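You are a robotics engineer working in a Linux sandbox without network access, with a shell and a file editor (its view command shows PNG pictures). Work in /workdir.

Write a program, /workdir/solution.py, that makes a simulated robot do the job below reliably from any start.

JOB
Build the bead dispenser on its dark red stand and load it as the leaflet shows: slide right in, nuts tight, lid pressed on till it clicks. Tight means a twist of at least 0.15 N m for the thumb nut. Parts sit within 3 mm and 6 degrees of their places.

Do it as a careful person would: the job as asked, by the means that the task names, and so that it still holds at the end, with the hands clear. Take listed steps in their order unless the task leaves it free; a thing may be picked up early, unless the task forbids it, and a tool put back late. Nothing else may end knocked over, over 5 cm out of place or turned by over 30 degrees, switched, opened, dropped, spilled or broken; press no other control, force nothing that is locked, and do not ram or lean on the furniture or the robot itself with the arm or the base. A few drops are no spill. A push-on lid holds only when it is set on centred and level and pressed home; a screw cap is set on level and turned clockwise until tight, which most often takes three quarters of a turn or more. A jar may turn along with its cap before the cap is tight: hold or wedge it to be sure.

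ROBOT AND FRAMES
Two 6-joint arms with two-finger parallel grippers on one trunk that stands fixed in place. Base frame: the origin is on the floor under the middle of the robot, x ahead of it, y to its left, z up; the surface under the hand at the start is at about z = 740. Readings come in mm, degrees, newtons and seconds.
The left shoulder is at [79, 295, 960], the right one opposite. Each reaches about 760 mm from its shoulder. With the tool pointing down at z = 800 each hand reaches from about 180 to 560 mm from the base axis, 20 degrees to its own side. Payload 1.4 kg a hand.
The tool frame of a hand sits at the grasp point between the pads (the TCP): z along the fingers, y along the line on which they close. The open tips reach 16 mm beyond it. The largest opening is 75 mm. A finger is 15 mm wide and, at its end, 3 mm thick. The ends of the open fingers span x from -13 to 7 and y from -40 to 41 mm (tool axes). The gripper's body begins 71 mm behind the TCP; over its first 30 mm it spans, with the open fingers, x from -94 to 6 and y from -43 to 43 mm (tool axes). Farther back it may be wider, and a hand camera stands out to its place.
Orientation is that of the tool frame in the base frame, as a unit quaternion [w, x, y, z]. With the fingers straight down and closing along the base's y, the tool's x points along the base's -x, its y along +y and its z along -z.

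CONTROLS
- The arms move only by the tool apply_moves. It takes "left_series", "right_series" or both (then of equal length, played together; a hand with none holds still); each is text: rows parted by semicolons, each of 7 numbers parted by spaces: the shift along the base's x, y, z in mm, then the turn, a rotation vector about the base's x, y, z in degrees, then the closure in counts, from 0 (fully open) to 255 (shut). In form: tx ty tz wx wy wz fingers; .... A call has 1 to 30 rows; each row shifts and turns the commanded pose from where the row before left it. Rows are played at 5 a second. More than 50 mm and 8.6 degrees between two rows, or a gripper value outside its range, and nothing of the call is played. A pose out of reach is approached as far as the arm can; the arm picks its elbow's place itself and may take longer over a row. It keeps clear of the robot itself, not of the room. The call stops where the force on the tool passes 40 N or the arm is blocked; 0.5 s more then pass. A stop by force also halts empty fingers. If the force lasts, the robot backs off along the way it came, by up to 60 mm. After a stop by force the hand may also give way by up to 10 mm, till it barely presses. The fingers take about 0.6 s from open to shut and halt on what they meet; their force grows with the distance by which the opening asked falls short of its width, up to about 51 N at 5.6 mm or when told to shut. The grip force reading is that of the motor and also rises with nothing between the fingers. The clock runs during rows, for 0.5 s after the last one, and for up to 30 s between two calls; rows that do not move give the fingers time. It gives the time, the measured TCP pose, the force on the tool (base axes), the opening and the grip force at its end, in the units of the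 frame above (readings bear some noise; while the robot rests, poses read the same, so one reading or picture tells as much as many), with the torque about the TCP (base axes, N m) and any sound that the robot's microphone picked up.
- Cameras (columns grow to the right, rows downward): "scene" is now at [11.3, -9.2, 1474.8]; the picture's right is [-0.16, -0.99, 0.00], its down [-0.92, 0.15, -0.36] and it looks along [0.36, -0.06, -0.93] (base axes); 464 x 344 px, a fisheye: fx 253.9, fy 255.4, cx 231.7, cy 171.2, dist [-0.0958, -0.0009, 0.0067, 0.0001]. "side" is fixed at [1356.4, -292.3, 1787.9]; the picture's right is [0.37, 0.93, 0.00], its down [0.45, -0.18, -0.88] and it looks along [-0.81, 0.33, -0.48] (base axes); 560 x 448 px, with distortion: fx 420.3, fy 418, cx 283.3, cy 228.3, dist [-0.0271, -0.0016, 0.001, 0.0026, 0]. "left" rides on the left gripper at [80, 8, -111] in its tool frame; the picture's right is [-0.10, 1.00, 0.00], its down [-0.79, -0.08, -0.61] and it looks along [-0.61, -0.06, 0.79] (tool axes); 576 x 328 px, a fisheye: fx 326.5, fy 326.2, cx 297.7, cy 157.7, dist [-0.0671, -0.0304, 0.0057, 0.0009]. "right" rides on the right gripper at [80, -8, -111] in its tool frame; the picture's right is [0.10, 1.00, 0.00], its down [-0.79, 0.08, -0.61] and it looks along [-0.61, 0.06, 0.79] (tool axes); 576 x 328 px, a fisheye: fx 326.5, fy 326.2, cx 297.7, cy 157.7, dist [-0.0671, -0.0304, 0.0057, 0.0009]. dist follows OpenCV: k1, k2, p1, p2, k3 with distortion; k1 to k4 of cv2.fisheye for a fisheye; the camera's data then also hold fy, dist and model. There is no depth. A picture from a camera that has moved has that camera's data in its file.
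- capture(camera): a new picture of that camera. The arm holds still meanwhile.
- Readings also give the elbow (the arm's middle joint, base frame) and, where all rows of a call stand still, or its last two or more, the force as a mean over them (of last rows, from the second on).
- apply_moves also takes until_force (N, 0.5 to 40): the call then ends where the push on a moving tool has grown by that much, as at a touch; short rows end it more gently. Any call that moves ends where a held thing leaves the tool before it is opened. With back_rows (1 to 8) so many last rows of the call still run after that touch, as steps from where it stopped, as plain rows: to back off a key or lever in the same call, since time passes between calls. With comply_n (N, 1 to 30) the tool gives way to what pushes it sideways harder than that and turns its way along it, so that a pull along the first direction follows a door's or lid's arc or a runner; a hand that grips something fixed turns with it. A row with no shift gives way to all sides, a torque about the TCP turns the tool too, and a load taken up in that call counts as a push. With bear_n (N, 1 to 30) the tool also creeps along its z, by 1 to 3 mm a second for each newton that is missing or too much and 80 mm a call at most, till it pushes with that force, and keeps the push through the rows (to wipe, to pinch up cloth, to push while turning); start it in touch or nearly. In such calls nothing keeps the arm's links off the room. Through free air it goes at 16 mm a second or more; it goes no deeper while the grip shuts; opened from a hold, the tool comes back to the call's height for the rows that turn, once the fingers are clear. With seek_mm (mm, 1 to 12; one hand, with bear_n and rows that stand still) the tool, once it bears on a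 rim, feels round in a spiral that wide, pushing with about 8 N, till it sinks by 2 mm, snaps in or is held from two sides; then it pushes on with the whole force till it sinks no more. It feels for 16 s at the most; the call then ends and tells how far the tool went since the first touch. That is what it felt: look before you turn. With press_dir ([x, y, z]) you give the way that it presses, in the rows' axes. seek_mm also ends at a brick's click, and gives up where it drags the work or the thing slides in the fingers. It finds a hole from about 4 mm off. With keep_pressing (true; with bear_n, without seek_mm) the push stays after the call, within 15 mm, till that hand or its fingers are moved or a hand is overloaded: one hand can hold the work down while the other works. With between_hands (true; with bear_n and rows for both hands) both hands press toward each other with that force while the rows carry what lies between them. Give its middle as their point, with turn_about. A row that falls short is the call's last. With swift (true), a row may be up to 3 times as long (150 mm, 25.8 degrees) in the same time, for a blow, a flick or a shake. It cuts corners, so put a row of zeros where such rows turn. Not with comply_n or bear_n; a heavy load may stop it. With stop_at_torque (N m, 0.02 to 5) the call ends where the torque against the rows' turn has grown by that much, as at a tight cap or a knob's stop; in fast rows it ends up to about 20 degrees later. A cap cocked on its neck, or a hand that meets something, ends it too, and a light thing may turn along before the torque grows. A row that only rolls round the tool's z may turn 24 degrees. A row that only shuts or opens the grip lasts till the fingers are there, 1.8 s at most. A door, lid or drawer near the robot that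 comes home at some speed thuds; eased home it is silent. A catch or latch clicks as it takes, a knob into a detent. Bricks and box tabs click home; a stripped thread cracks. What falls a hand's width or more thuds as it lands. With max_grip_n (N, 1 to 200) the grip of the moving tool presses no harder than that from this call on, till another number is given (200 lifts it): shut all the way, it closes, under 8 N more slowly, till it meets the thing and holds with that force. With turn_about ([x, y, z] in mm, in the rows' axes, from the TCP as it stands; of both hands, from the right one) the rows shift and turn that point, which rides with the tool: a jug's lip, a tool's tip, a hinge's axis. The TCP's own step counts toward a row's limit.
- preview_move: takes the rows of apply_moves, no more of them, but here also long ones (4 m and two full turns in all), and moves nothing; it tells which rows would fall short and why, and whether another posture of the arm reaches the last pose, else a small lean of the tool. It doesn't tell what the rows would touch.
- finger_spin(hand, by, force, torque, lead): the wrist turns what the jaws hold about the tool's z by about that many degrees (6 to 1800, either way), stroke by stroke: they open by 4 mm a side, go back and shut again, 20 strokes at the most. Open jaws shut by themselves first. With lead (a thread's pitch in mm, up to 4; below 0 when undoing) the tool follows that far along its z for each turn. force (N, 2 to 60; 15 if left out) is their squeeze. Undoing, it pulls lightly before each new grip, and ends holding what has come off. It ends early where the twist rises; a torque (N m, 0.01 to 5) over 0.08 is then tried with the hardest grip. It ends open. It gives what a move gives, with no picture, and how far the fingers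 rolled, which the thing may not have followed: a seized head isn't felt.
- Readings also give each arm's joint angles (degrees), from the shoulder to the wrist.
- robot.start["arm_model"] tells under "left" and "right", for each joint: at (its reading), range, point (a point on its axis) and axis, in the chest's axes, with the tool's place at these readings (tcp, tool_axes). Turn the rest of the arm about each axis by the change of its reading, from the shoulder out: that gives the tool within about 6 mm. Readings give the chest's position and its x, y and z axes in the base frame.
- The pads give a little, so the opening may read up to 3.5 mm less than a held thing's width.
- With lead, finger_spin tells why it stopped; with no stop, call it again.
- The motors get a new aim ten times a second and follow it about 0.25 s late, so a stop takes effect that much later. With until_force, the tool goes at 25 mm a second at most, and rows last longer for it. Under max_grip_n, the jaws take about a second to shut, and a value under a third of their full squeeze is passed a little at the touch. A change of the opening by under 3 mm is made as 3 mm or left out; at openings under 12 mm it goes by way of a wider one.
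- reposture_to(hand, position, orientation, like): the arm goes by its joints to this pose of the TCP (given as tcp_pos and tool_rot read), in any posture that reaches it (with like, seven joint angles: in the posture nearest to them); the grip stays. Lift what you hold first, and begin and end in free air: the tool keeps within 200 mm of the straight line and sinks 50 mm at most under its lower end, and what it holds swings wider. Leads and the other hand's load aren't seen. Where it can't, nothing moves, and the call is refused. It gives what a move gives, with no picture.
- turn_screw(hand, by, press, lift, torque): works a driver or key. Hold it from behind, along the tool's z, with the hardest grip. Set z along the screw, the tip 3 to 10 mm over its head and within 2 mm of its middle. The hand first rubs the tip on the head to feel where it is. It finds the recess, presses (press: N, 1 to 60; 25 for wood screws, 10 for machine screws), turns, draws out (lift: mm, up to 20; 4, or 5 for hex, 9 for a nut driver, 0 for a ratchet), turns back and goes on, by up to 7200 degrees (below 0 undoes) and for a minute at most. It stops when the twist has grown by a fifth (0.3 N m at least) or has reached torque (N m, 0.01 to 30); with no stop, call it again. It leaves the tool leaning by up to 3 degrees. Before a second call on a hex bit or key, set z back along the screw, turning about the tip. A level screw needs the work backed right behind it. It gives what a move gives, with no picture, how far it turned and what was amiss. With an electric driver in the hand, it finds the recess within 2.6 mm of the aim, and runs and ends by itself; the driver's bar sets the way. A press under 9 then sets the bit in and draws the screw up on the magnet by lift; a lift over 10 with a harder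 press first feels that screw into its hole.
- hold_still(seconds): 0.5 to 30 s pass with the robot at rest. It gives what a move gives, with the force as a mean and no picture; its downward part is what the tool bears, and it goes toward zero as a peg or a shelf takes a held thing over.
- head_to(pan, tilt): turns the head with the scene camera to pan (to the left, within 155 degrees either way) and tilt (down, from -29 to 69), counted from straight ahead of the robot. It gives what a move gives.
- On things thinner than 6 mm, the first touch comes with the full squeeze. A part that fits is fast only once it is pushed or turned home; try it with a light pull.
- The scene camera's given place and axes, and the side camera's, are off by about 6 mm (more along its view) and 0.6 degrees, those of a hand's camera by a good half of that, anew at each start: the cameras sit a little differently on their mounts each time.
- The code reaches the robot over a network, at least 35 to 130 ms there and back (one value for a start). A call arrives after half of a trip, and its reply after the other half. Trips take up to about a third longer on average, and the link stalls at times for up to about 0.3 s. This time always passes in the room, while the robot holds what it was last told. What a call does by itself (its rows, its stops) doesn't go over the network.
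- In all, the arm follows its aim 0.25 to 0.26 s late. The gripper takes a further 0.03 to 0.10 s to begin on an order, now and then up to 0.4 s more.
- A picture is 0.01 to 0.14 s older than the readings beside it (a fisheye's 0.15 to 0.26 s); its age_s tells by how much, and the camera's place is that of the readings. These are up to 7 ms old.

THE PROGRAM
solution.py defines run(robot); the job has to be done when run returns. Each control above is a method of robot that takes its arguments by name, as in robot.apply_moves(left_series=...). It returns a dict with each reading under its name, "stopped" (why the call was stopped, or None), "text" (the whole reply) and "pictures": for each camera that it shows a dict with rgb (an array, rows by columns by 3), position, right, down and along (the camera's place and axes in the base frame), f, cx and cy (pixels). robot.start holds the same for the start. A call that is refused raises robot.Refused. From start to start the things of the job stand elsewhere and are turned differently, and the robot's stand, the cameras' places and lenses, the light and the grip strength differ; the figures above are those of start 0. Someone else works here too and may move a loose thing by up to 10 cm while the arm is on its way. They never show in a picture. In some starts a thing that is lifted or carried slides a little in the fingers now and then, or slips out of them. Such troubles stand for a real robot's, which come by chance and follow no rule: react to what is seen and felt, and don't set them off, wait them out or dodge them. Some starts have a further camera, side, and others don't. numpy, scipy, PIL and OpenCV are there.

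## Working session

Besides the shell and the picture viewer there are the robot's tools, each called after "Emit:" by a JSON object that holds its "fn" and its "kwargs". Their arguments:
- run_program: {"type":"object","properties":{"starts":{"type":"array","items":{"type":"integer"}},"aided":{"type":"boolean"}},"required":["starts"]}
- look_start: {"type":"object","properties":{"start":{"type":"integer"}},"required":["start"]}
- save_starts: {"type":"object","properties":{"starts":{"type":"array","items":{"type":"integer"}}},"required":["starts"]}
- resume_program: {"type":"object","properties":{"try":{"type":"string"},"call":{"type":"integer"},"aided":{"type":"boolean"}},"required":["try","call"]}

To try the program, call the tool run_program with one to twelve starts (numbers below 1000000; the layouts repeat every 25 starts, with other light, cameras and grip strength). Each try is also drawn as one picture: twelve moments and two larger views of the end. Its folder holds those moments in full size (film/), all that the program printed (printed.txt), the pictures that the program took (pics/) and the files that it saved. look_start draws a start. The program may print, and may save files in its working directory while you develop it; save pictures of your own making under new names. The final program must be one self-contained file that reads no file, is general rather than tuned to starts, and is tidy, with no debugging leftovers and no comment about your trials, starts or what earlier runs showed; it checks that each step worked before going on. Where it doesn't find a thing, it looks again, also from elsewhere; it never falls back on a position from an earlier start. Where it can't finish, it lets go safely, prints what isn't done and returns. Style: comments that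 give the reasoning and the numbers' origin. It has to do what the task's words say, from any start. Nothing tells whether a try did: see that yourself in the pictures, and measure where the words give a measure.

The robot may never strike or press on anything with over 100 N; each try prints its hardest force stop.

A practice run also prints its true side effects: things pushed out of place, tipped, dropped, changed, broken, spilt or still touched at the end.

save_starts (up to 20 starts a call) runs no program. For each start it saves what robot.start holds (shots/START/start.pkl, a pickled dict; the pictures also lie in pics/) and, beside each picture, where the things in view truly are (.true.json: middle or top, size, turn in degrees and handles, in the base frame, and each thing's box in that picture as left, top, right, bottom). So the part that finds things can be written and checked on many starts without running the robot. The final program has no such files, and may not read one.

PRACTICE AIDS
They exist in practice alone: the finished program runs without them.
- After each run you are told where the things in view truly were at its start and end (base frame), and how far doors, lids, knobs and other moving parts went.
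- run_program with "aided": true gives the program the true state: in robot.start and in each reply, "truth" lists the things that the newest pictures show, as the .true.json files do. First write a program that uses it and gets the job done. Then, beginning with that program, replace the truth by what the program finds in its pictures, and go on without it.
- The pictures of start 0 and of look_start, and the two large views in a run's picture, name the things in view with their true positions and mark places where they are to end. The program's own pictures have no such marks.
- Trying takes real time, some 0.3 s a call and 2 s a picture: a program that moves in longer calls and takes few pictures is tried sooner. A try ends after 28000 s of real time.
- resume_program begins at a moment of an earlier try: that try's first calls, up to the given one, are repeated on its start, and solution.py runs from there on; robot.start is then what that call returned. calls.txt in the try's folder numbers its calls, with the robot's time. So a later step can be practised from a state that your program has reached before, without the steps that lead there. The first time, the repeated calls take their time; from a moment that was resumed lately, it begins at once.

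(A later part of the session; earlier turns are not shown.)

```bash
cd /workdir; ls; wc -l src/*.py; cat build.sh; cat src/a_geom.py src/b_shapes.py
```

```text
__pycache__
build.sh
dev
pics
runs
shots
solution.py
src
start0
tmp
  166 src/a_geom.py
  217 src/b_shapes.py
  244 src/c_vision.py
  197 src/d_arm.py
  118 src/e_plan.py
  240 src/f_cell.py
  193 src/g_find.py
  266 src/h_handle.py
  354 src/i_job.py
 1995 total
#!/bin/bash
# ./build.sh -> final file (DEV lines stripped);  ./build.sh dev -> with the logging harness
cd /workdir
if [ "$1" = dev ]; then (echo 'import os; os.environ["OPENBLAS_NUM_THREADS"]="1"'; cat src/*.py dev/wrap.py dev/main.py) > solution.py
else cat src/*.py | grep -v '# DEV$' > solution.py; fi
python3 -m py_compile solution.py && wc -l solution.py
"""Builds the bead dispenser on its stand and loads it, in the leaflet's order.

Steps: slide, cover, two thumb nuts, catch cup, tube, three beads, lid.

The arms' readings are off by millimetres and degrees, while the fits have
about half a millimetre of play. So the stand, which is screwed to the table,
serves as a calibration target: every part is found, gripped and lined up by
fitting its outline in the hand cameras' pictures. The stand often lies beyond
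the reach of a hand that points straight down, so grips lean; a part is set
down with the lean that it was picked up with and so stays level.

Units are mm and degrees. Poses are 4x4 matrices, in the base frame unless
said otherwise. The sizes of the stand, the parts and the hand were measured
by fitting their outlines in pictures from several sides.
"""
import collections
import functools
import itertools
import time

import cv2
import numpy as np
from scipy.optimize import least_squares
from scipy.spatial import ConvexHull
from scipy.spatial.transform import Rotation

TABLE = 740.0
UP = np.array([0.0, 0.0, 1.0])


# ------------------------------------------------------------------ geometry

def rot(vector):
    return Rotation.from_rotvec(np.radians(vector)).as_matrix()


def rotvec(R):
    return np.degrees(Rotation.from_matrix(R).as_rotvec())


def pose(p=(0, 0, 0), R=np.eye(3)):
    p, R = np.asarray(p, float), np.asarray(R, float)
    T = np.zeros(np.broadcast_shapes(p.shape[:-1], R.shape[:-2]) + (4, 4))
    T[..., :3, :3], T[..., :3, 3], T[..., 3, 3] = R, p, 1
    return T


def upright(p, yaw=0.0):
    return pose(p, rot(np.multiply.outer(yaw, UP)))


def inv(T):
    return np.linalg.inv(T)


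def apply(T, points):
    return np.asarray(points, float) @ np.swapaxes(T[..., :3, :3], -1, -2) + (
        T[..., None, :3, 3] if T.ndim > 2 else T[:3, 3])


def shifted(T, by):
    return pose(by) @ T


def twist(x, centre):
    """A turn by x[3:] about `centre`, then a shift by x[:3]."""
    R = rot(x[3:])
    return pose(x[:3] + centre - R @ centre, R)


def difference(A, B):
    """The shift and the turn that take pose B to pose A."""
    return np.r_[A[:3, 3] - B[:3, 3], rotvec(A[:3, :3] @ B[:3, :3].T)]


def nudged(T, x):
    return twist(np.asarray(x, float), T[:3, 3]) @ T


def yaw_of(T):
    return np.degrees(np.arctan2(T[1, 0], T[0, 0]))


def tilt_of(T):
    return np.degrees(np.arccos(np.clip(T[2, 2], -1, 1)))


def wrap(angle, period=360.0):
    return (angle + period / 2) % period - period / 2


def norm(v):
    v = np.asarray(v)
    return np.sqrt(np.einsum("...i,...i", v, v))


def ramp(x, zero, one):
    return np.clip((x - zero) / (one - zero), 0, 1)


# ---------------------------------------------------------------- kinematics
# Link sizes and joint ranges are those of robot.start["arm_model"], turned to
# all-zero readings. The "hand frame" has the tool's axes, but its origin is
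# the pinch point, 8 mm beyond the TCP: the parts are only 13 to 20 mm high,
# and so they are held half way between the TCP and the fingertips.

SIDE = {"left": 1, "right": -1}
PINCH = pose([0, 0, 8.0])
JOINT_LOW = np.array([-148.0, -88, 2, -88, 2, -118])
JOINT_HIGH = np.array([173.0, 118, 175, 88, 178, 118])
UPPER_ARM, FOREARM, WRIST_LINK = 264.0, np.hypot(60, 245), 74.0
WRIST_IN_HAND = np.array([-44.0, 0, -174.3])


def shoulder(side):
    return np.array([60.0, 300.0 * SIDE[side], 960.0])


def forward(side, q):
    """The hand frame at joint angles q."""
    s = SIDE[side]
    points = shoulder(side) + [[0, 0, 0], [20, 0, 0], [20, 0, 264], [-40, 0, 509],
                               [-40, 0, 583], [-40, 0, 583]]
    axes = np.array([[0, 0, -s], [0, 1, 0], [0, 1, 0], [0, 1, 0], [-s, 0, 0], [0, 1, 0]])
    T = np.eye(4)
    for point, R in zip(points, rot(axes * np.asarray(q)[:, None])):
        T = T @ pose(point - R @ point, R)
    R = np.array([[1.0, 0, 0], [0, 0, -s], [0, s, 0]])
    return T @ pose(points[5] - R @ WRIST_IN_HAND, R)


def joints(side, T):
    """Joint angles for one or many hand poses; out of reach the elbow is straight."""
    x, z = T[..., :3, 0], T[..., :3, 2]
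    wrist = T[..., :3, 3] + T[..., :3, :3] @ WRIST_IN_HAND - shoulder(side)
    azimuth = np.arctan2(wrist[..., 1], wrist[..., 0])
    out = np.stack([np.cos(azimuth), np.sin(azimuth), 0 * azimuth], -1)
    pitch = np.arctan2((z * out).sum(-1), z[..., 2]) % (2 * np.pi)
    sideways = np.arcsin(np.clip((z * np.cross(UP, out)).sum(-1), -1, 1))
    r = norm(wrist[..., :2]) - 20 - WRIST_LINK * np.sin(pitch)
    h = wrist[..., 2] - WRIST_LINK * np.cos(pitch)
    c = (r * r + h * h - UPPER_ARM ** 2 - FOREARM ** 2) / (2 * UPPER_ARM * FOREARM)
    bend = np.arccos(np.clip(c, -1, 1))
    q2 = np.arctan2(r, h) - np.arctan2(FOREARM * np.sin(bend), UPPER_ARM + FOREARM * np.cos(bend))
    q3 = bend + np.arctan2(60, 245)
    x0 = out * np.cos(pitch)[..., None] - UP * np.sin(pitch)[..., None]
    roll = np.arctan2((x * np.cross(z, x0)).sum(-1), (x * x0).sum(-1))
    s = SIDE[side]
    return np.degrees(np.stack([-s * azimuth, q2, q3, pitch - q2 - q3,
                                np.pi / 2 + s * sideways, -s * roll], -1))


def hand_at(point, yaw, lean):
    """Hand pose with level jaws, fingers leaning from straight down toward `yaw`."""
    yaw, lean = np.broadcast_arrays(np.asarray(yaw, float), np.asarray(lean, float))
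    turn = rot(np.multiply.outer(yaw, UP)) @ rot(np.multiply.outer(lean, [0, -1.0, 0]))
    return pose(point, turn @ np.diag([-1.0, 1, -1]))


def bearing(side, point):
    d = np.asarray(point)[:2] - shoulder(side)[:2]
    return np.degrees(np.arctan2(d[1], d[0]))


def radius(side, point):
    return norm(np.asarray(point)[..., :2] - shoulder(side)[:2])


# -------------------------------------------------------------------- shapes
# A shape is a set of convex solids, each of one colour, and of edges. Edge
# samples are rows of point, tangent and a flag: a crease (1) shows even with
# the same colour on both sides; other edges count only where colours differ.

NOTHING, RED, WOOD, PURPLE, GREEN, DARK, BRASS, WHITE, CLEAR, HAND = range(10)
FACETS = 24


def solid(planes):
    """Pads a convex solid's planes (outward normal, offset) to a common count."""
    planes = np.asarray(planes, float)
    return planes[np.minimum(np.arange(FACETS + 2), len(planes) - 1)]


def box(x0, x1, y0, y1, z0, z1):
    return solid([[-1, 0, 0, x0], [1, 0, 0, -x1], [0, -1, 0, y0],
                  [0, 1, 0, -y1], [0, 0, -1, z0], [0, 0, 1, -z1]])


def cylinder(r, z0, z1, x=0.0, y=0.0, taper=0.0):
    """An upright cylinder; with `taper` its radius shrinks by that much toward the top."""
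    a = np.arange(FACETS) * 2 * np.pi / FACETS
    c, s, k = np.cos(a), np.sin(a), taper / (z1 - z0)
    return solid(np.vstack([np.c_[c, s, k + 0 * a, -0.996 * r - c * x - s * y - k * z0],
                            [[0, 0, -1, z0], [0, 0, 1, -z1]]]))


def hull(points):
    return solid(np.unique(ConvexHull(points).equations.round(5), axis=0))


def line(a, b, n, trim=3.0, crease=0):
    a, b = np.array(a, float), np.array(b, float)
    t = (b - a) / norm(b - a)
    along = np.linspace(trim, norm(b - a) - trim, n)
    return np.c_[a + along[:, None] * t, np.tile([*t, crease], (n, 1))]


def outline(corners, z, trim=3.0, crease=0):
    sides = zip(corners, corners[1:] + corners[:1])
    return np.vstack([line((*a, z), (*b, z), 3 + int(norm(np.subtract(a, b)) / 7), trim, crease)
                      for a, b in sides])


def corners_of(x0, x1, y0, y1):
    return [(x0, y0), (x1, y0), (x1, y1), (x0, y1)]


def circle(r, z, x=0.0, y=0.0, n=36, crease=0):
    a = np.arange(n) * 2 * np.pi / n
    c, s = np.cos(a), np.sin(a)
    return np.c_[x + r * c, y + r * s, z + 0 * a, -s, c, 0 * a, crease + 0 * a]


class Shape:
    """Solids and edges in a frame of their own, with z = 0 at the underside."""

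    def __init__(self):
        self.solids, self.colours, self.edges, self.rounds, self.ball = [], [], [], [], None

    def block(self, colour, x0, x1, y0, y1, z0, z1, trim=3.0):
        self.add(colour, box(x0, x1, y0, y1, z0, z1))
        corners = corners_of(x0, x1, y0, y1)
        self.edges += [outline(corners, z0, trim), outline(corners, z1, trim)]
        if z1 - z0 > 15:
            self.edges += [line((*c, z0), (*c, z1), int((z1 - z0) / 5)) for c in corners]
        return self

    def round(self, colour, r, z0, z1, x=0.0, y=0.0, crease=0):
        self.add(colour, cylinder(r, z0, z1, x, y))
        n = 40 if r > 9 else 20 if r > 5 else 10
        self.edges += [circle(r, z0, x, y, n, crease), circle(r, z1, x, y, n, crease)]
        self.rounds.append((r, z0, z1, x, y))
        return self

    def bevel(self, colour, r, z0, z1, taper, crease=0):
        self.edges.append(circle(r - taper, z1, crease=crease))
        return self.add(colour, cylinder(r, z0, z1, taper=taper))

    def rim(self, r, z):
        self.edges.append(circle(r, z, n=28, crease=1))
        return self

    def hole(self, r, z, x=0.0, y=0.0):
        self.edges.append(circle(r, z, x, y, 28 if r > 9 else 12))
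        return self.add(DARK, cylinder(r, z - 0.1, z + 0.05, x, y))

    def add(self, colour, planes):
        self.solids.append(planes)
        self.colours.append(colour)
        return self

    def joined(self, other, offset):
        """This shape with another one set on it."""
        new = Shape()
        new.solids = self.solids + [s @ pose(-np.array(offset)) for s in other.solids]
        new.colours = self.colours + other.colours
        new.edges = self.edges + [e + [*offset, 0, 0, 0, 0] for e in other.edges]
        x, y, z = offset
        new.rounds = self.rounds + [np.add(r, (0, z, z, x, y)) for r in other.rounds]
        return new

    def seen_from(self, eye):
        """Edge samples and solids; round things' flanks depend on the viewpoint."""
        edges, solids, colours = list(self.edges), list(self.solids), list(self.colours)
        for r, z0, z1, x, y in self.rounds:
            d = eye[:2] - [x, y]
            spread = np.arccos(min(1.0, r / max(norm(d), 1e-6)))
            for a in np.arctan2(d[1], d[0]) + np.array([spread, -spread]):
                foot = (x + r * np.cos(a), y + r * np.sin(a))
                edges.append(line((*foot, z0), (*foot, z1), 2 + int((z1 - z0) / 4), 1.0))
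        if self.ball:
            # A ball looks like a disc that faces the eye.
            r = self.ball
            d = norm(eye - r * UP)
            z = (eye - r * UP) / d
            x = np.cross(z, [0.6, 0.8, 0.0])
            x /= norm(x)
            T = pose(r * UP + z * r * r / d, np.c_[x, np.cross(z, x), z])
            rim = circle(r * np.sqrt(1 - (r / d) ** 2), 0)
            edges.append(np.c_[apply(T, rim[:, :3]), rim[:, 3:6] @ T[:3, :3].T, rim[:, 6]])
            solids.append(cylinder(r, -0.1, 0.1) @ inv(T))
            colours.append(PURPLE)
        return np.vstack(edges), np.array(solids), colours


# The stand's frame: origin on the table under the middle of the block, x along
# the channel toward its open end, y away from the side with the chute.
BOARD_TOP, CHANNEL_FLOOR, BLOCK_TOP, COVER_TOP, STUD_TOP = 4.0, 60.0, 81.7, 87.7, 98.0
STUDS = ((45.0, 28.0), (-45.0, -28.0))
RING = (33.7, -75.7)
SLIDE_HOME, SOCKET_TOP, TUBE_TOP, LID_HOME = 17.0, COVER_TOP + 14.6, COVER_TOP + 82, COVER_TOP + 76.2
NUT_STARTED, BEAD = 5.3, 9.7    # a nut's height where its thread starts; a bead's radius


def stand_shape():
    s = Shape()
    s.add(WOOD, box(-75, 75, -107.8, 49.8, 0, BOARD_TOP))
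    s.edges.append(outline(corners_of(-75, 75, -107.8, 49.8), BOARD_TOP, 4))
    s.add(RED, box(-59.8, 59.8, -39.8, 39.8, BOARD_TOP, CHANNEL_FLOOR))
    for wall in ((-59.8, 59.8, -39.8, -17.5), (-59.8, 59.8, 17.5, 39.8), (-59.8, -50.3, -20, 20)):
        s.add(RED, box(*wall, CHANNEL_FLOOR, BLOCK_TOP))
    corners = corners_of(-59.8, 59.8, -39.8, 39.8)
    channel = [(59.8, 17.5), (-50.3, 17.5), (-50.3, -17.5), (59.8, -17.5)]
    s.edges += [outline(corners, BOARD_TOP, 4), outline(corners, BLOCK_TOP - 0.2)]
    s.edges += [line((*a, BLOCK_TOP - 0.2), (*b, BLOCK_TOP - 0.2), 10, 4, crease=1)
                for a, b in zip(channel, channel[1:])]
    s.edges += [line((*c, BOARD_TOP), (*c, BLOCK_TOP), 14, 4) for c in corners]
    s.add(PURPLE, box(20.5, 47.5, -53, -30, BOARD_TOP, 30))
    for x, y in STUDS:
        s.round(WHITE, 3, BLOCK_TOP, STUD_TOP, x, y)
    return s.hole(11.6, CHANNEL_FLOOR, 34.0)


def slide_shape():
    s = Shape().block(WOOD, -67.4, 67.4, -16.9, 16.9, 0, 21.4).hole(11.3, 21.4, -17.5)
    return s.round(PURPLE, 7.8, 27.5, 35.8, 56.5).add(PURPLE, cylinder(6.5, 21.4, 37, 56.5))


def cover_shape():
    s = Shape().block(PURPLE, -58, 58, -40, 40, 0, 6, trim=8).round(PURPLE, 17.8, 6, 20.6)
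    return s.hole(14.2, 20.6).rim(17.79, 20.6)


def nut_shape():
    return Shape().round(BRASS, 10.75, 5.45, 13.9).round(BRASS, 6.95, 0, 5.45).hole(3.13, 13.9).rim(10.74, 13.9)


def cup_shape():
    return Shape().round(GREEN, 22, 0, 18.1).rim(19.3, 18.1)


def tube_shape():
    return Shape().round(CLEAR, 13.8, 0, 70.9).round(WHITE, 20, 70.9, 76.2).round(WHITE, 17.4, 76.2, 82).rim(14.9, 82)


def lid_shape():
    return Shape().round(PURPLE, 20.6, 0, 10.6).bevel(PURPLE, 20.6, 10.6, 12.9, 1.5, crease=1)


def bead_shape():
    s = Shape()
    s.ball = BEAD
    return s


def finger_shape(opening):
    """The fingers' outline from the hand camera, in the hand frame."""
    s = Shape()
    for side in (1, -1):
        def at(x, out, z):
            return x, side * (opening / 2 + out), z - PINCH[2, 3]
        s.edges += [line(at(6.6, 2.6, 12.4), at(6.6, 5.4, -3), 10, 0, 1),
                    line(at(6.6, 6.85, -12), at(6.6, 11.6, -24), 6, 0, 1),
                    line(at(-19.85, 0.6, 0), at(-33.8, 0.6, -22), 12, 0, 1),
                    line(at(6.1, 0.6, 13.9), at(6.1, 1.2, 13.9), 4, 0, 1)]
    return s.add(HAND, box(0, 1, 0, 1, -400, -399))


@functools.lru_cache(maxsize=64)
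def hand_solids(opening):
    """What the hand hides from its own camera, 1.5 mm larger all round."""
    solids = [box(-94, 8.5, -70, 70, -110, -62)]
    profile = ((8.5, -1.2, 17), (8.5, 4, 17), (-5, -1.2, 17), (-5, 4, 17), (-21, -1.2, 1),
               (8.5, -1.2, -60), (8.5, 24, -60), (8.5, 22, -40), (-62, -1.2, -60), (-62, 22, -60))
    for side in (1, -1):
        solids.append(hull([(x, side * (opening / 2 + out), z - PINCH[2, 3])
                            for x, out, z in profile]))
    return np.array(solids)


SHAPES = {"slide": slide_shape(), "cover": cover_shape(), "nut": nut_shape(), "cup": cup_shape(),
          "tube": tube_shape(), "bead": bead_shape(), "lid": lid_shape(),
          "rest": Shape().block(WOOD, -75, 75, -25, 25, 0, 12)}
```

```bash
cd /workdir; cat src/d_arm.py src/e_plan.py
```

```text
# ---------------------------------------------------------------------- arms

class Stuck(Exception):
    """A step can't be finished."""


class Lost(Exception):
    """A part isn't where it was thought to be: moved, missed or dropped."""

    def __init__(self, part, why):
        super().__init__(f"{part.kind}: {why}")
        self.part = part


def between(side, A, B, step, straight=True):
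    """Hand poses from A (left out) to B, on a straight line or by the joints.

    They lie at most `step` mm apart, and turn by a degree per 4.5 mm of that.
    """
    d, qa, qb = difference(B, A), joints(side, A), joints(side, B)
    n = 1
    while True:
        shares = np.arange(1, n + 1) / n
        poses = [nudged(A, d * t) if straight else forward(side, qa + (qb - qa) * t) for t in shares]
        steps = np.array([difference(b, a) for a, b in zip([A] + poses, poses)])
        excess = max(norm(steps[:, :3]).max() / step, norm(steps[:, 3:]).max() / min(8, step / 4.5))
        if excess <= 1:
            return poses
        n = max(n + 1, int(n * excess))


def closure_for(opening):
    return int(round(np.clip(255 * (1 - opening / 75), 0, 255)))


class Arm:
    """One arm: what it was told, what it reads and where the hand truly is.

    The true hand follows from the readings by six joint offsets and a shift of
    the arm's base, which are fitted to sightings of the stand, and by the play
    in the first joint. That leaves about 1 mm; the last picture corrects it.
    """

    # Spread of the offsets (degrees) and of the shift (mm), and the play to either side.
    SPREAD, PLAY = np.array([1.2, 0.6, 0.6, 2, 2, 3, 16, 14, 4]), 0.12
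    # The controller keeps these balls around the hand off these prisms, the core of the
    # robot's beam and the feet of its arms; fitted to the answers of preview_move.
    BODY = [(5, 0, 0, 125, 425, 0, 840), (60, 300, 0, 0, 0, 45, 960), (60, -300, 0, 0, 0, 45, 960)]
    GUARD = np.array([(-8, 0, -10, 50), (-55, 0, -45, 92), (-44, 0, -143, 128)])

    def __init__(self, robot, side):
        self.robot, self.side = robot, side
        self.errors, self.sightings = np.zeros(9), []
        self.slop, self.swing = 0.0, None   # the first joint's place in its play, and its reading
        self.take(robot.start)
        self.aim, self.closure = self.read, 0
        self.bias = np.zeros(6)             # added to commands, against friction and sag
        self.local = np.eye(4)              # the last picture's correction
        self.anchored = False               # whether that comes from the stand
        self.lens = Lens(robot.start["pictures"][side])
        self.nominal = inv(self.read) @ camera_pose(robot.start["pictures"][side])
        self.mount = self.nominal           # the camera's true pose in the hand frame
        self.held = None                    # the part in hand
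        self.grasp = np.eye(4)              # its pose there
        self.view = None                    # the last view from this hand

    def take(self, reply, passed=()):
        """Notes a reply's readings; the hand got there through the poses `passed`."""
        w, x, y, z = reply[self.side + "_tool_rot"]
        R = Rotation.from_quat([x, y, z, w]).as_matrix()
        self.read = pose(reply[self.side + "_tcp_pos"], R) @ PINCH
        self.opening = reply[self.side + "_opening"]
        self.reply = reply
        for swing in joints(self.side, np.array([*passed, self.read]))[:, 0]:
            if self.swing is not None:
                self.slop = np.clip(self.slop - 0.5 * (swing - self.swing), -self.PLAY, self.PLAY)
            self.swing = swing

    def angles(self):
        return joints(self.side, self.read) + [self.slop, 0, 0, 0, 0, 0]

    def model(self, q, errors=None):
        errors = self.errors if errors is None else errors
        return shifted(forward(self.side, q + errors[:6]), errors[6:])

    @property
    def hand(self):
        return self.local @ self.model(self.angles())

    def learn(self, q, hand, fit):
        """Adds a sighting: at the joint angles q, `fit` to the stand put the hand here."""
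        # Each counts as good to 1 mm and 0.25 degrees at best, taken at the stand.
        weight = np.linalg.cholesky(np.linalg.inv(fit.cov + np.diag([1, 1, 1, 0.06, 0.06, 0.06]))).T
        self.sightings.append((q, inv(hand) @ fit.T, fit.T, weight))

        def misfits(errors):
            found = [w @ difference(self.model(q, errors) @ seen, stand) for q, seen, stand, w in self.sightings]
            return np.concatenate([errors / self.SPREAD] + [e / (1 + e @ e / 16) ** 0.25 for e in found])

        self.errors = least_squares(misfits, self.errors, max_nfev=4).x

    def seen_at(self, hand):
        """Takes the hand's true pose from a picture; a held part goes along."""
        self.local = hand @ inv(self.model(self.angles()))
        if self.held:
            self.held.T = hand @ self.grasp

    def unbiased(self, T):
        """The reading at which the true hand is at T."""
        T = shifted(inv(self.local) @ T, -self.errors[6:])
        return forward(self.side, joints(self.side, T) - self.errors[:6])

    def slack(self, T):
        """Degrees left to the nearest joint limit at the true hand poses T.

        The elbow is straight at 14 degrees. Within 10 degrees of that, friction
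        reads as tens of newtons, so this counts as the limit; and the bend
        counts by a third, as the last degrees add next to no reach. The robot's
        own body is a limit too, with 3 mm of room for a degree.
        """
        q = joints(self.side, shifted(T, -self.errors[6:])) - self.errors[:6]
        room = (gaps(apply(T, self.GUARD[:, :3]), self.BODY, table=False) - self.GUARD[:, 3]).min(-1)
        return np.minimum(np.minimum(q - JOINT_LOW, JOINT_HIGH - q).min(-1), np.minimum(q[..., 2] - 24, room) / 3)

    def play(self, aims, **options):
        """Plays one row per commanded pose. Returns why it was stopped, or None."""
        for first in range(0, len(aims), 30):
            rows, part = [], aims[first:first + 30]
            for aim in part:
                step = difference(aim @ inv(PINCH), self.aim @ inv(PINCH))
                rows.append(" ".join(f"{v:.3f}" for v in step) + f" {self.closure}")
                self.aim = aim
            reply = self.robot.apply_moves(**{self.side + "_series": "; ".join(rows)}, **options)
            self.take(reply, [T for T in part if not reply["stopped"] and norm(T[:3, 3] - self.aim[:3, 3]) > 8])
            if reply["stopped"] or "bear_n" in options:
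                # After a stop, or after pressing, the command is where the hand has got to.
                self.aim = self.read
            if self.held and ("left the tool" in (reply["stopped"] or "") or self.opening < GRIPS[self.held.kind][1] - 7):
                raise Lost(self.unhand(), "it slipped out of the fingers")
            if reply["stopped"]:
                return reply["stopped"]
        return None

    def resync(self, share):
        """Moves the command, as it is remembered, toward the readings.

        The robot's own command shifts where a row falls short, and creeps by
        tenths of a millimetre a call. In free air the hand rests near it.
        """
        self.aim = nudged(self.aim, share * difference(self.read, self.aim))

    def unhand(self):
        """Notes that the hand is empty, and gives the part that it held."""
        part, part.T = self.held, self.hand @ self.grasp
        self.held, self.grasp, self.bias = None, np.eye(4), np.zeros(6)
        return part

    def go(self, *poses, step=12.0, **options):
        """Moves the true hand through poses on straight lines."""
        aims = [self.aim]
        for T in poses:
            aim = nudged(self.unbiased(T) @ self.grasp, self.bias) @ inv(self.grasp)
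            aims += between(self.side, aims[-1], aim, step)
        return self.play(aims[1:], **options)

    def settle(self, T, within=0.6, lever=0.0, tries=6):
        """Corrects until the readings put the hand at T, or gives up. Errors are
        taken at the held part, if any; `lever` is how far from there, in mm, a
        turn about the vertical still matters.

        Friction scatters each stop by about 0.5 mm (1 mm in height), so only a
        part of each error is fed back.
        """
        for _ in range(tries):
            error = difference(T @ self.grasp, self.hand @ self.grasp)
            if np.hypot(norm(error[:2]), lever * np.radians(error[5])) < within and abs(error[2]) < 2 * within:
                return True
            self.bias = np.clip(self.bias + 0.6 * error, -6, 6)
            self.go(T)
        return False

    def jaws(self, opening, **options):
        """Sets the opening and waits for the fingers."""
        self.closure = closure_for(opening)
        return self.play([self.aim] * 2, **options)

    def picture(self):
        """A view from the hand, placed where the hand is thought to be."""
        # A picture is up to 0.26 s old, so the hand rests a little longer first.
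        time.sleep(0.25)
        picture = self.robot.capture(camera=self.side)["pictures"][self.side]
        self.read = camera_pose(picture) @ inv(self.nominal)
        self.view = View(picture, self.hand @ self.mount, self.hand, self.opening)
        self.seen_at(self.hand)
        return self.view


# ------------------------------------------------------------------ planning
# Obstacles are upright prisms with rounded corners that stand on the table:
# rows of x, y, yaw, half length, half width, corner radius and top. The hand
# is a set of balls: rows of x, y, z and radius in the hand frame.

def prism(T, x=0.0, y=0.0, half=(0.0, 0.0), corner=0.0, top=0.0):
    p = apply(T, [x, y, top])
    return [p[0], p[1], yaw_of(T), *half, corner, p[2]]


def hand_balls(side, opening):
    # Fingers: x and z from the TCP, and half the thickness there.
    finger = np.array([(5, 12.5, 2), (0, 14, 2), (4, 0, 3), (-10, 0, 3), (3, -11, 4), (-19, -11, 4),
                       (1, -22, 6), (-14, -22, 6), (-28, -22, 6), (-3, -42, 10), (-26, -42, 10),
                       (-50, -44, 10), (-3, -62, 10), (-68, -54, 10), (-85, -60, 10)], float)
    balls = [(x, s * (opening / 2 + r), z, r) for x, z, r in finger for s in (1, -1)]
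    balls += [(x, y, z, 10) for x in (-84, -57, -30, -4) for y in (-36, 0, 36) for z in (-80, -115)]
    # The camera, its stalk and the wrist get a few mm more than their size.
    balls += [(83, 8 * SIDE[side], -115, 22), (55, 0, -125, 18), (25, 0, -130, 18), (-44, 0, -166, 55)]
    return np.array(balls) - [0, 0, PINCH[2, 3], 0]


def gaps(points, prisms, table=True):
    """Distance of each point to the nearest prism or the table."""
    nearest = points[..., 2] - TABLE if table else np.full(points.shape[:-1], 999.0)
    for x, y, yaw, a, b, corner, top in prisms:
        c, s = np.cos(np.radians(yaw)), np.sin(np.radians(yaw))
        dx, dy = points[..., 0] - x, points[..., 1] - y
        u, v = np.abs(c * dx + s * dy) - a, np.abs(c * dy - s * dx) - b
        beside = np.hypot(np.maximum(u, 0), np.maximum(v, 0)) + np.minimum(np.maximum(u, v), 0) - corner
        above = points[..., 2] - top
        nearest = np.minimum(nearest, np.where((beside > 0) & (above > 0), np.hypot(beside, above),
                                               np.maximum(beside, above)))
    return nearest


def clearance(hands, balls, prisms):
    """The least gap, for each hand pose, between its balls and the obstacles."""
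    return (gaps(apply(hands, balls[:, :3]), prisms) - balls[:, 3]).min(-1)


def tip_depth(lean):
    """How far the fingertips reach below the pinch point."""
    c, s = np.cos(np.radians(lean)), np.sin(np.radians(lean))
    return np.maximum(8 * c, 6 * c + 7 * s)


def way_up(arm, T, z):
    """Poses from T up to the height z, drawn in only as far as the reach demands."""
    inward = -upright([0, 0, 0], bearing(arm.side, T[:3, 3]))[:3, 0]
    poses, pull = [T], 0.0
    for rise in np.arange(10, z - T[2, 3] + 10, 10):
        pulls = pull + np.arange(0, 12, 2)
        options = pose(T[:3, 3] + rise * UP + np.outer(pulls, inward), T[:3, :3])
        k = np.argmax(np.minimum(arm.slack(options), 3))
        poses.append(options[k])
        pull = pulls[k]
    return poses


def route(arm, start, goal, balls, prisms, lowest=0):
    """The lowest way that keeps clear, as closely spaced poses; else the clearest."""
    best, ends = None, np.array([start, goal])
    at_ends = np.minimum(clearance(ends, balls, prisms), 25) - 3
    for z in [TABLE + height for height in (0, 70, 110, 150, 190, 230, 280) if height >= lowest]:
        up, down = way_up(arm, start, z), way_up(arm, goal, z)
        path = np.array(up + between(arm.side, up[-1], down[-1], 12, straight=False) + down[-2::-1])
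        # 25 mm allow for lag and cut corners; near the ends less has to do.
        away = norm(path[:, None, :3, 3] - ends[:, :3, 3])
        need = np.minimum((at_ends + 0.25 * away).min(1), 25)
        spare = np.minimum(clearance(path, balls, prisms) - need, 10 * arm.slack(path)).min()
        if spare >= 0:
            return path
        if best is None or spare > best[0]:
            best = spare, path
    return best[1]


# Every part is gripped on something round, so the hand may come from any side.
# Per kind: where that lies along the part's x, its width, and the height on the
# part that the fingertips have to stay above.
GRIPS = {"slide": (56.5, 15.8, 21.4), "cover": (0, 35.6, 6.0), "nut": (0, 21.7, 1.0),
         "cup": (0, 44.0, 4.5), "tube": (0, 40.0, 63.5), "bead": (0, 20.0, 2.5), "lid": (0, 41.5, 0.5)}
YAWS, LEANS = np.arange(0, 360, 5), np.arange(0, 51, 5)
HOVER = 40.0


def grip_pose(kind, T, yaw, lean):
    """The hand that grips a part at T; `yaw` counts from the part's own."""
    x, _, floor = GRIPS[kind]
    height = floor + 1.5 + tip_depth(lean)
    return hand_at(apply(T, [x, 0, 0]) + np.multiply.outer(height, UP), yaw_of(T) + yaw, lean)


def grip_costs(arm, kind, T, prisms, clutter=(), spare=7.0):
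    """A cost for each of YAWS by LEANS; infinite where the hand can't get there.

    The jaws are open by `spare` mm a side. Little lean, room at the joints and
    room around the hand all count in a grip's favour.
    """
    yaw, lean = (a.ravel() for a in np.meshgrid(YAWS, LEANS, indexing="ij"))
    hands = grip_pose(kind, T, yaw, lean)
    room = np.minimum(arm.slack(hands), arm.slack(shifted(hands, HOVER * UP)))
    ok = room > 1
    near = [p for p in prisms if gaps(T[:3, 3], [p], table=False) < 240]
    balls = hand_balls(arm.side, GRIPS[kind][1] + 2 * spare)
    # The table is allowed for by the grip's height, so the fingertips don't count here.
    points = apply(hands[ok], balls[:, :3])
    gap = np.minimum(gaps(points, near, table=False) - balls[:, 3], np.where(balls[:, 2] < -30,
                     points[..., 2] - TABLE - balls[:, 3], 99)).min(-1)
    cost = np.full(len(yaw), np.inf)
    low = balls[:, 2] > -35
    loose = (gaps(points[:, low], clutter, table=False) - balls[low, 3]).min(-1)
    cost[ok] = np.where(gap > 0.5, lean[ok] / 10 + 3 * ramp(room[ok], 12, 3.5) + 4 * ramp(gap, 8, 0)
                        + 30 * ramp(room[ok], 3.5, 1) + 4 * ramp(loose, 5, -3), np.inf)
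    return cost.reshape(len(YAWS), len(LEANS))
```

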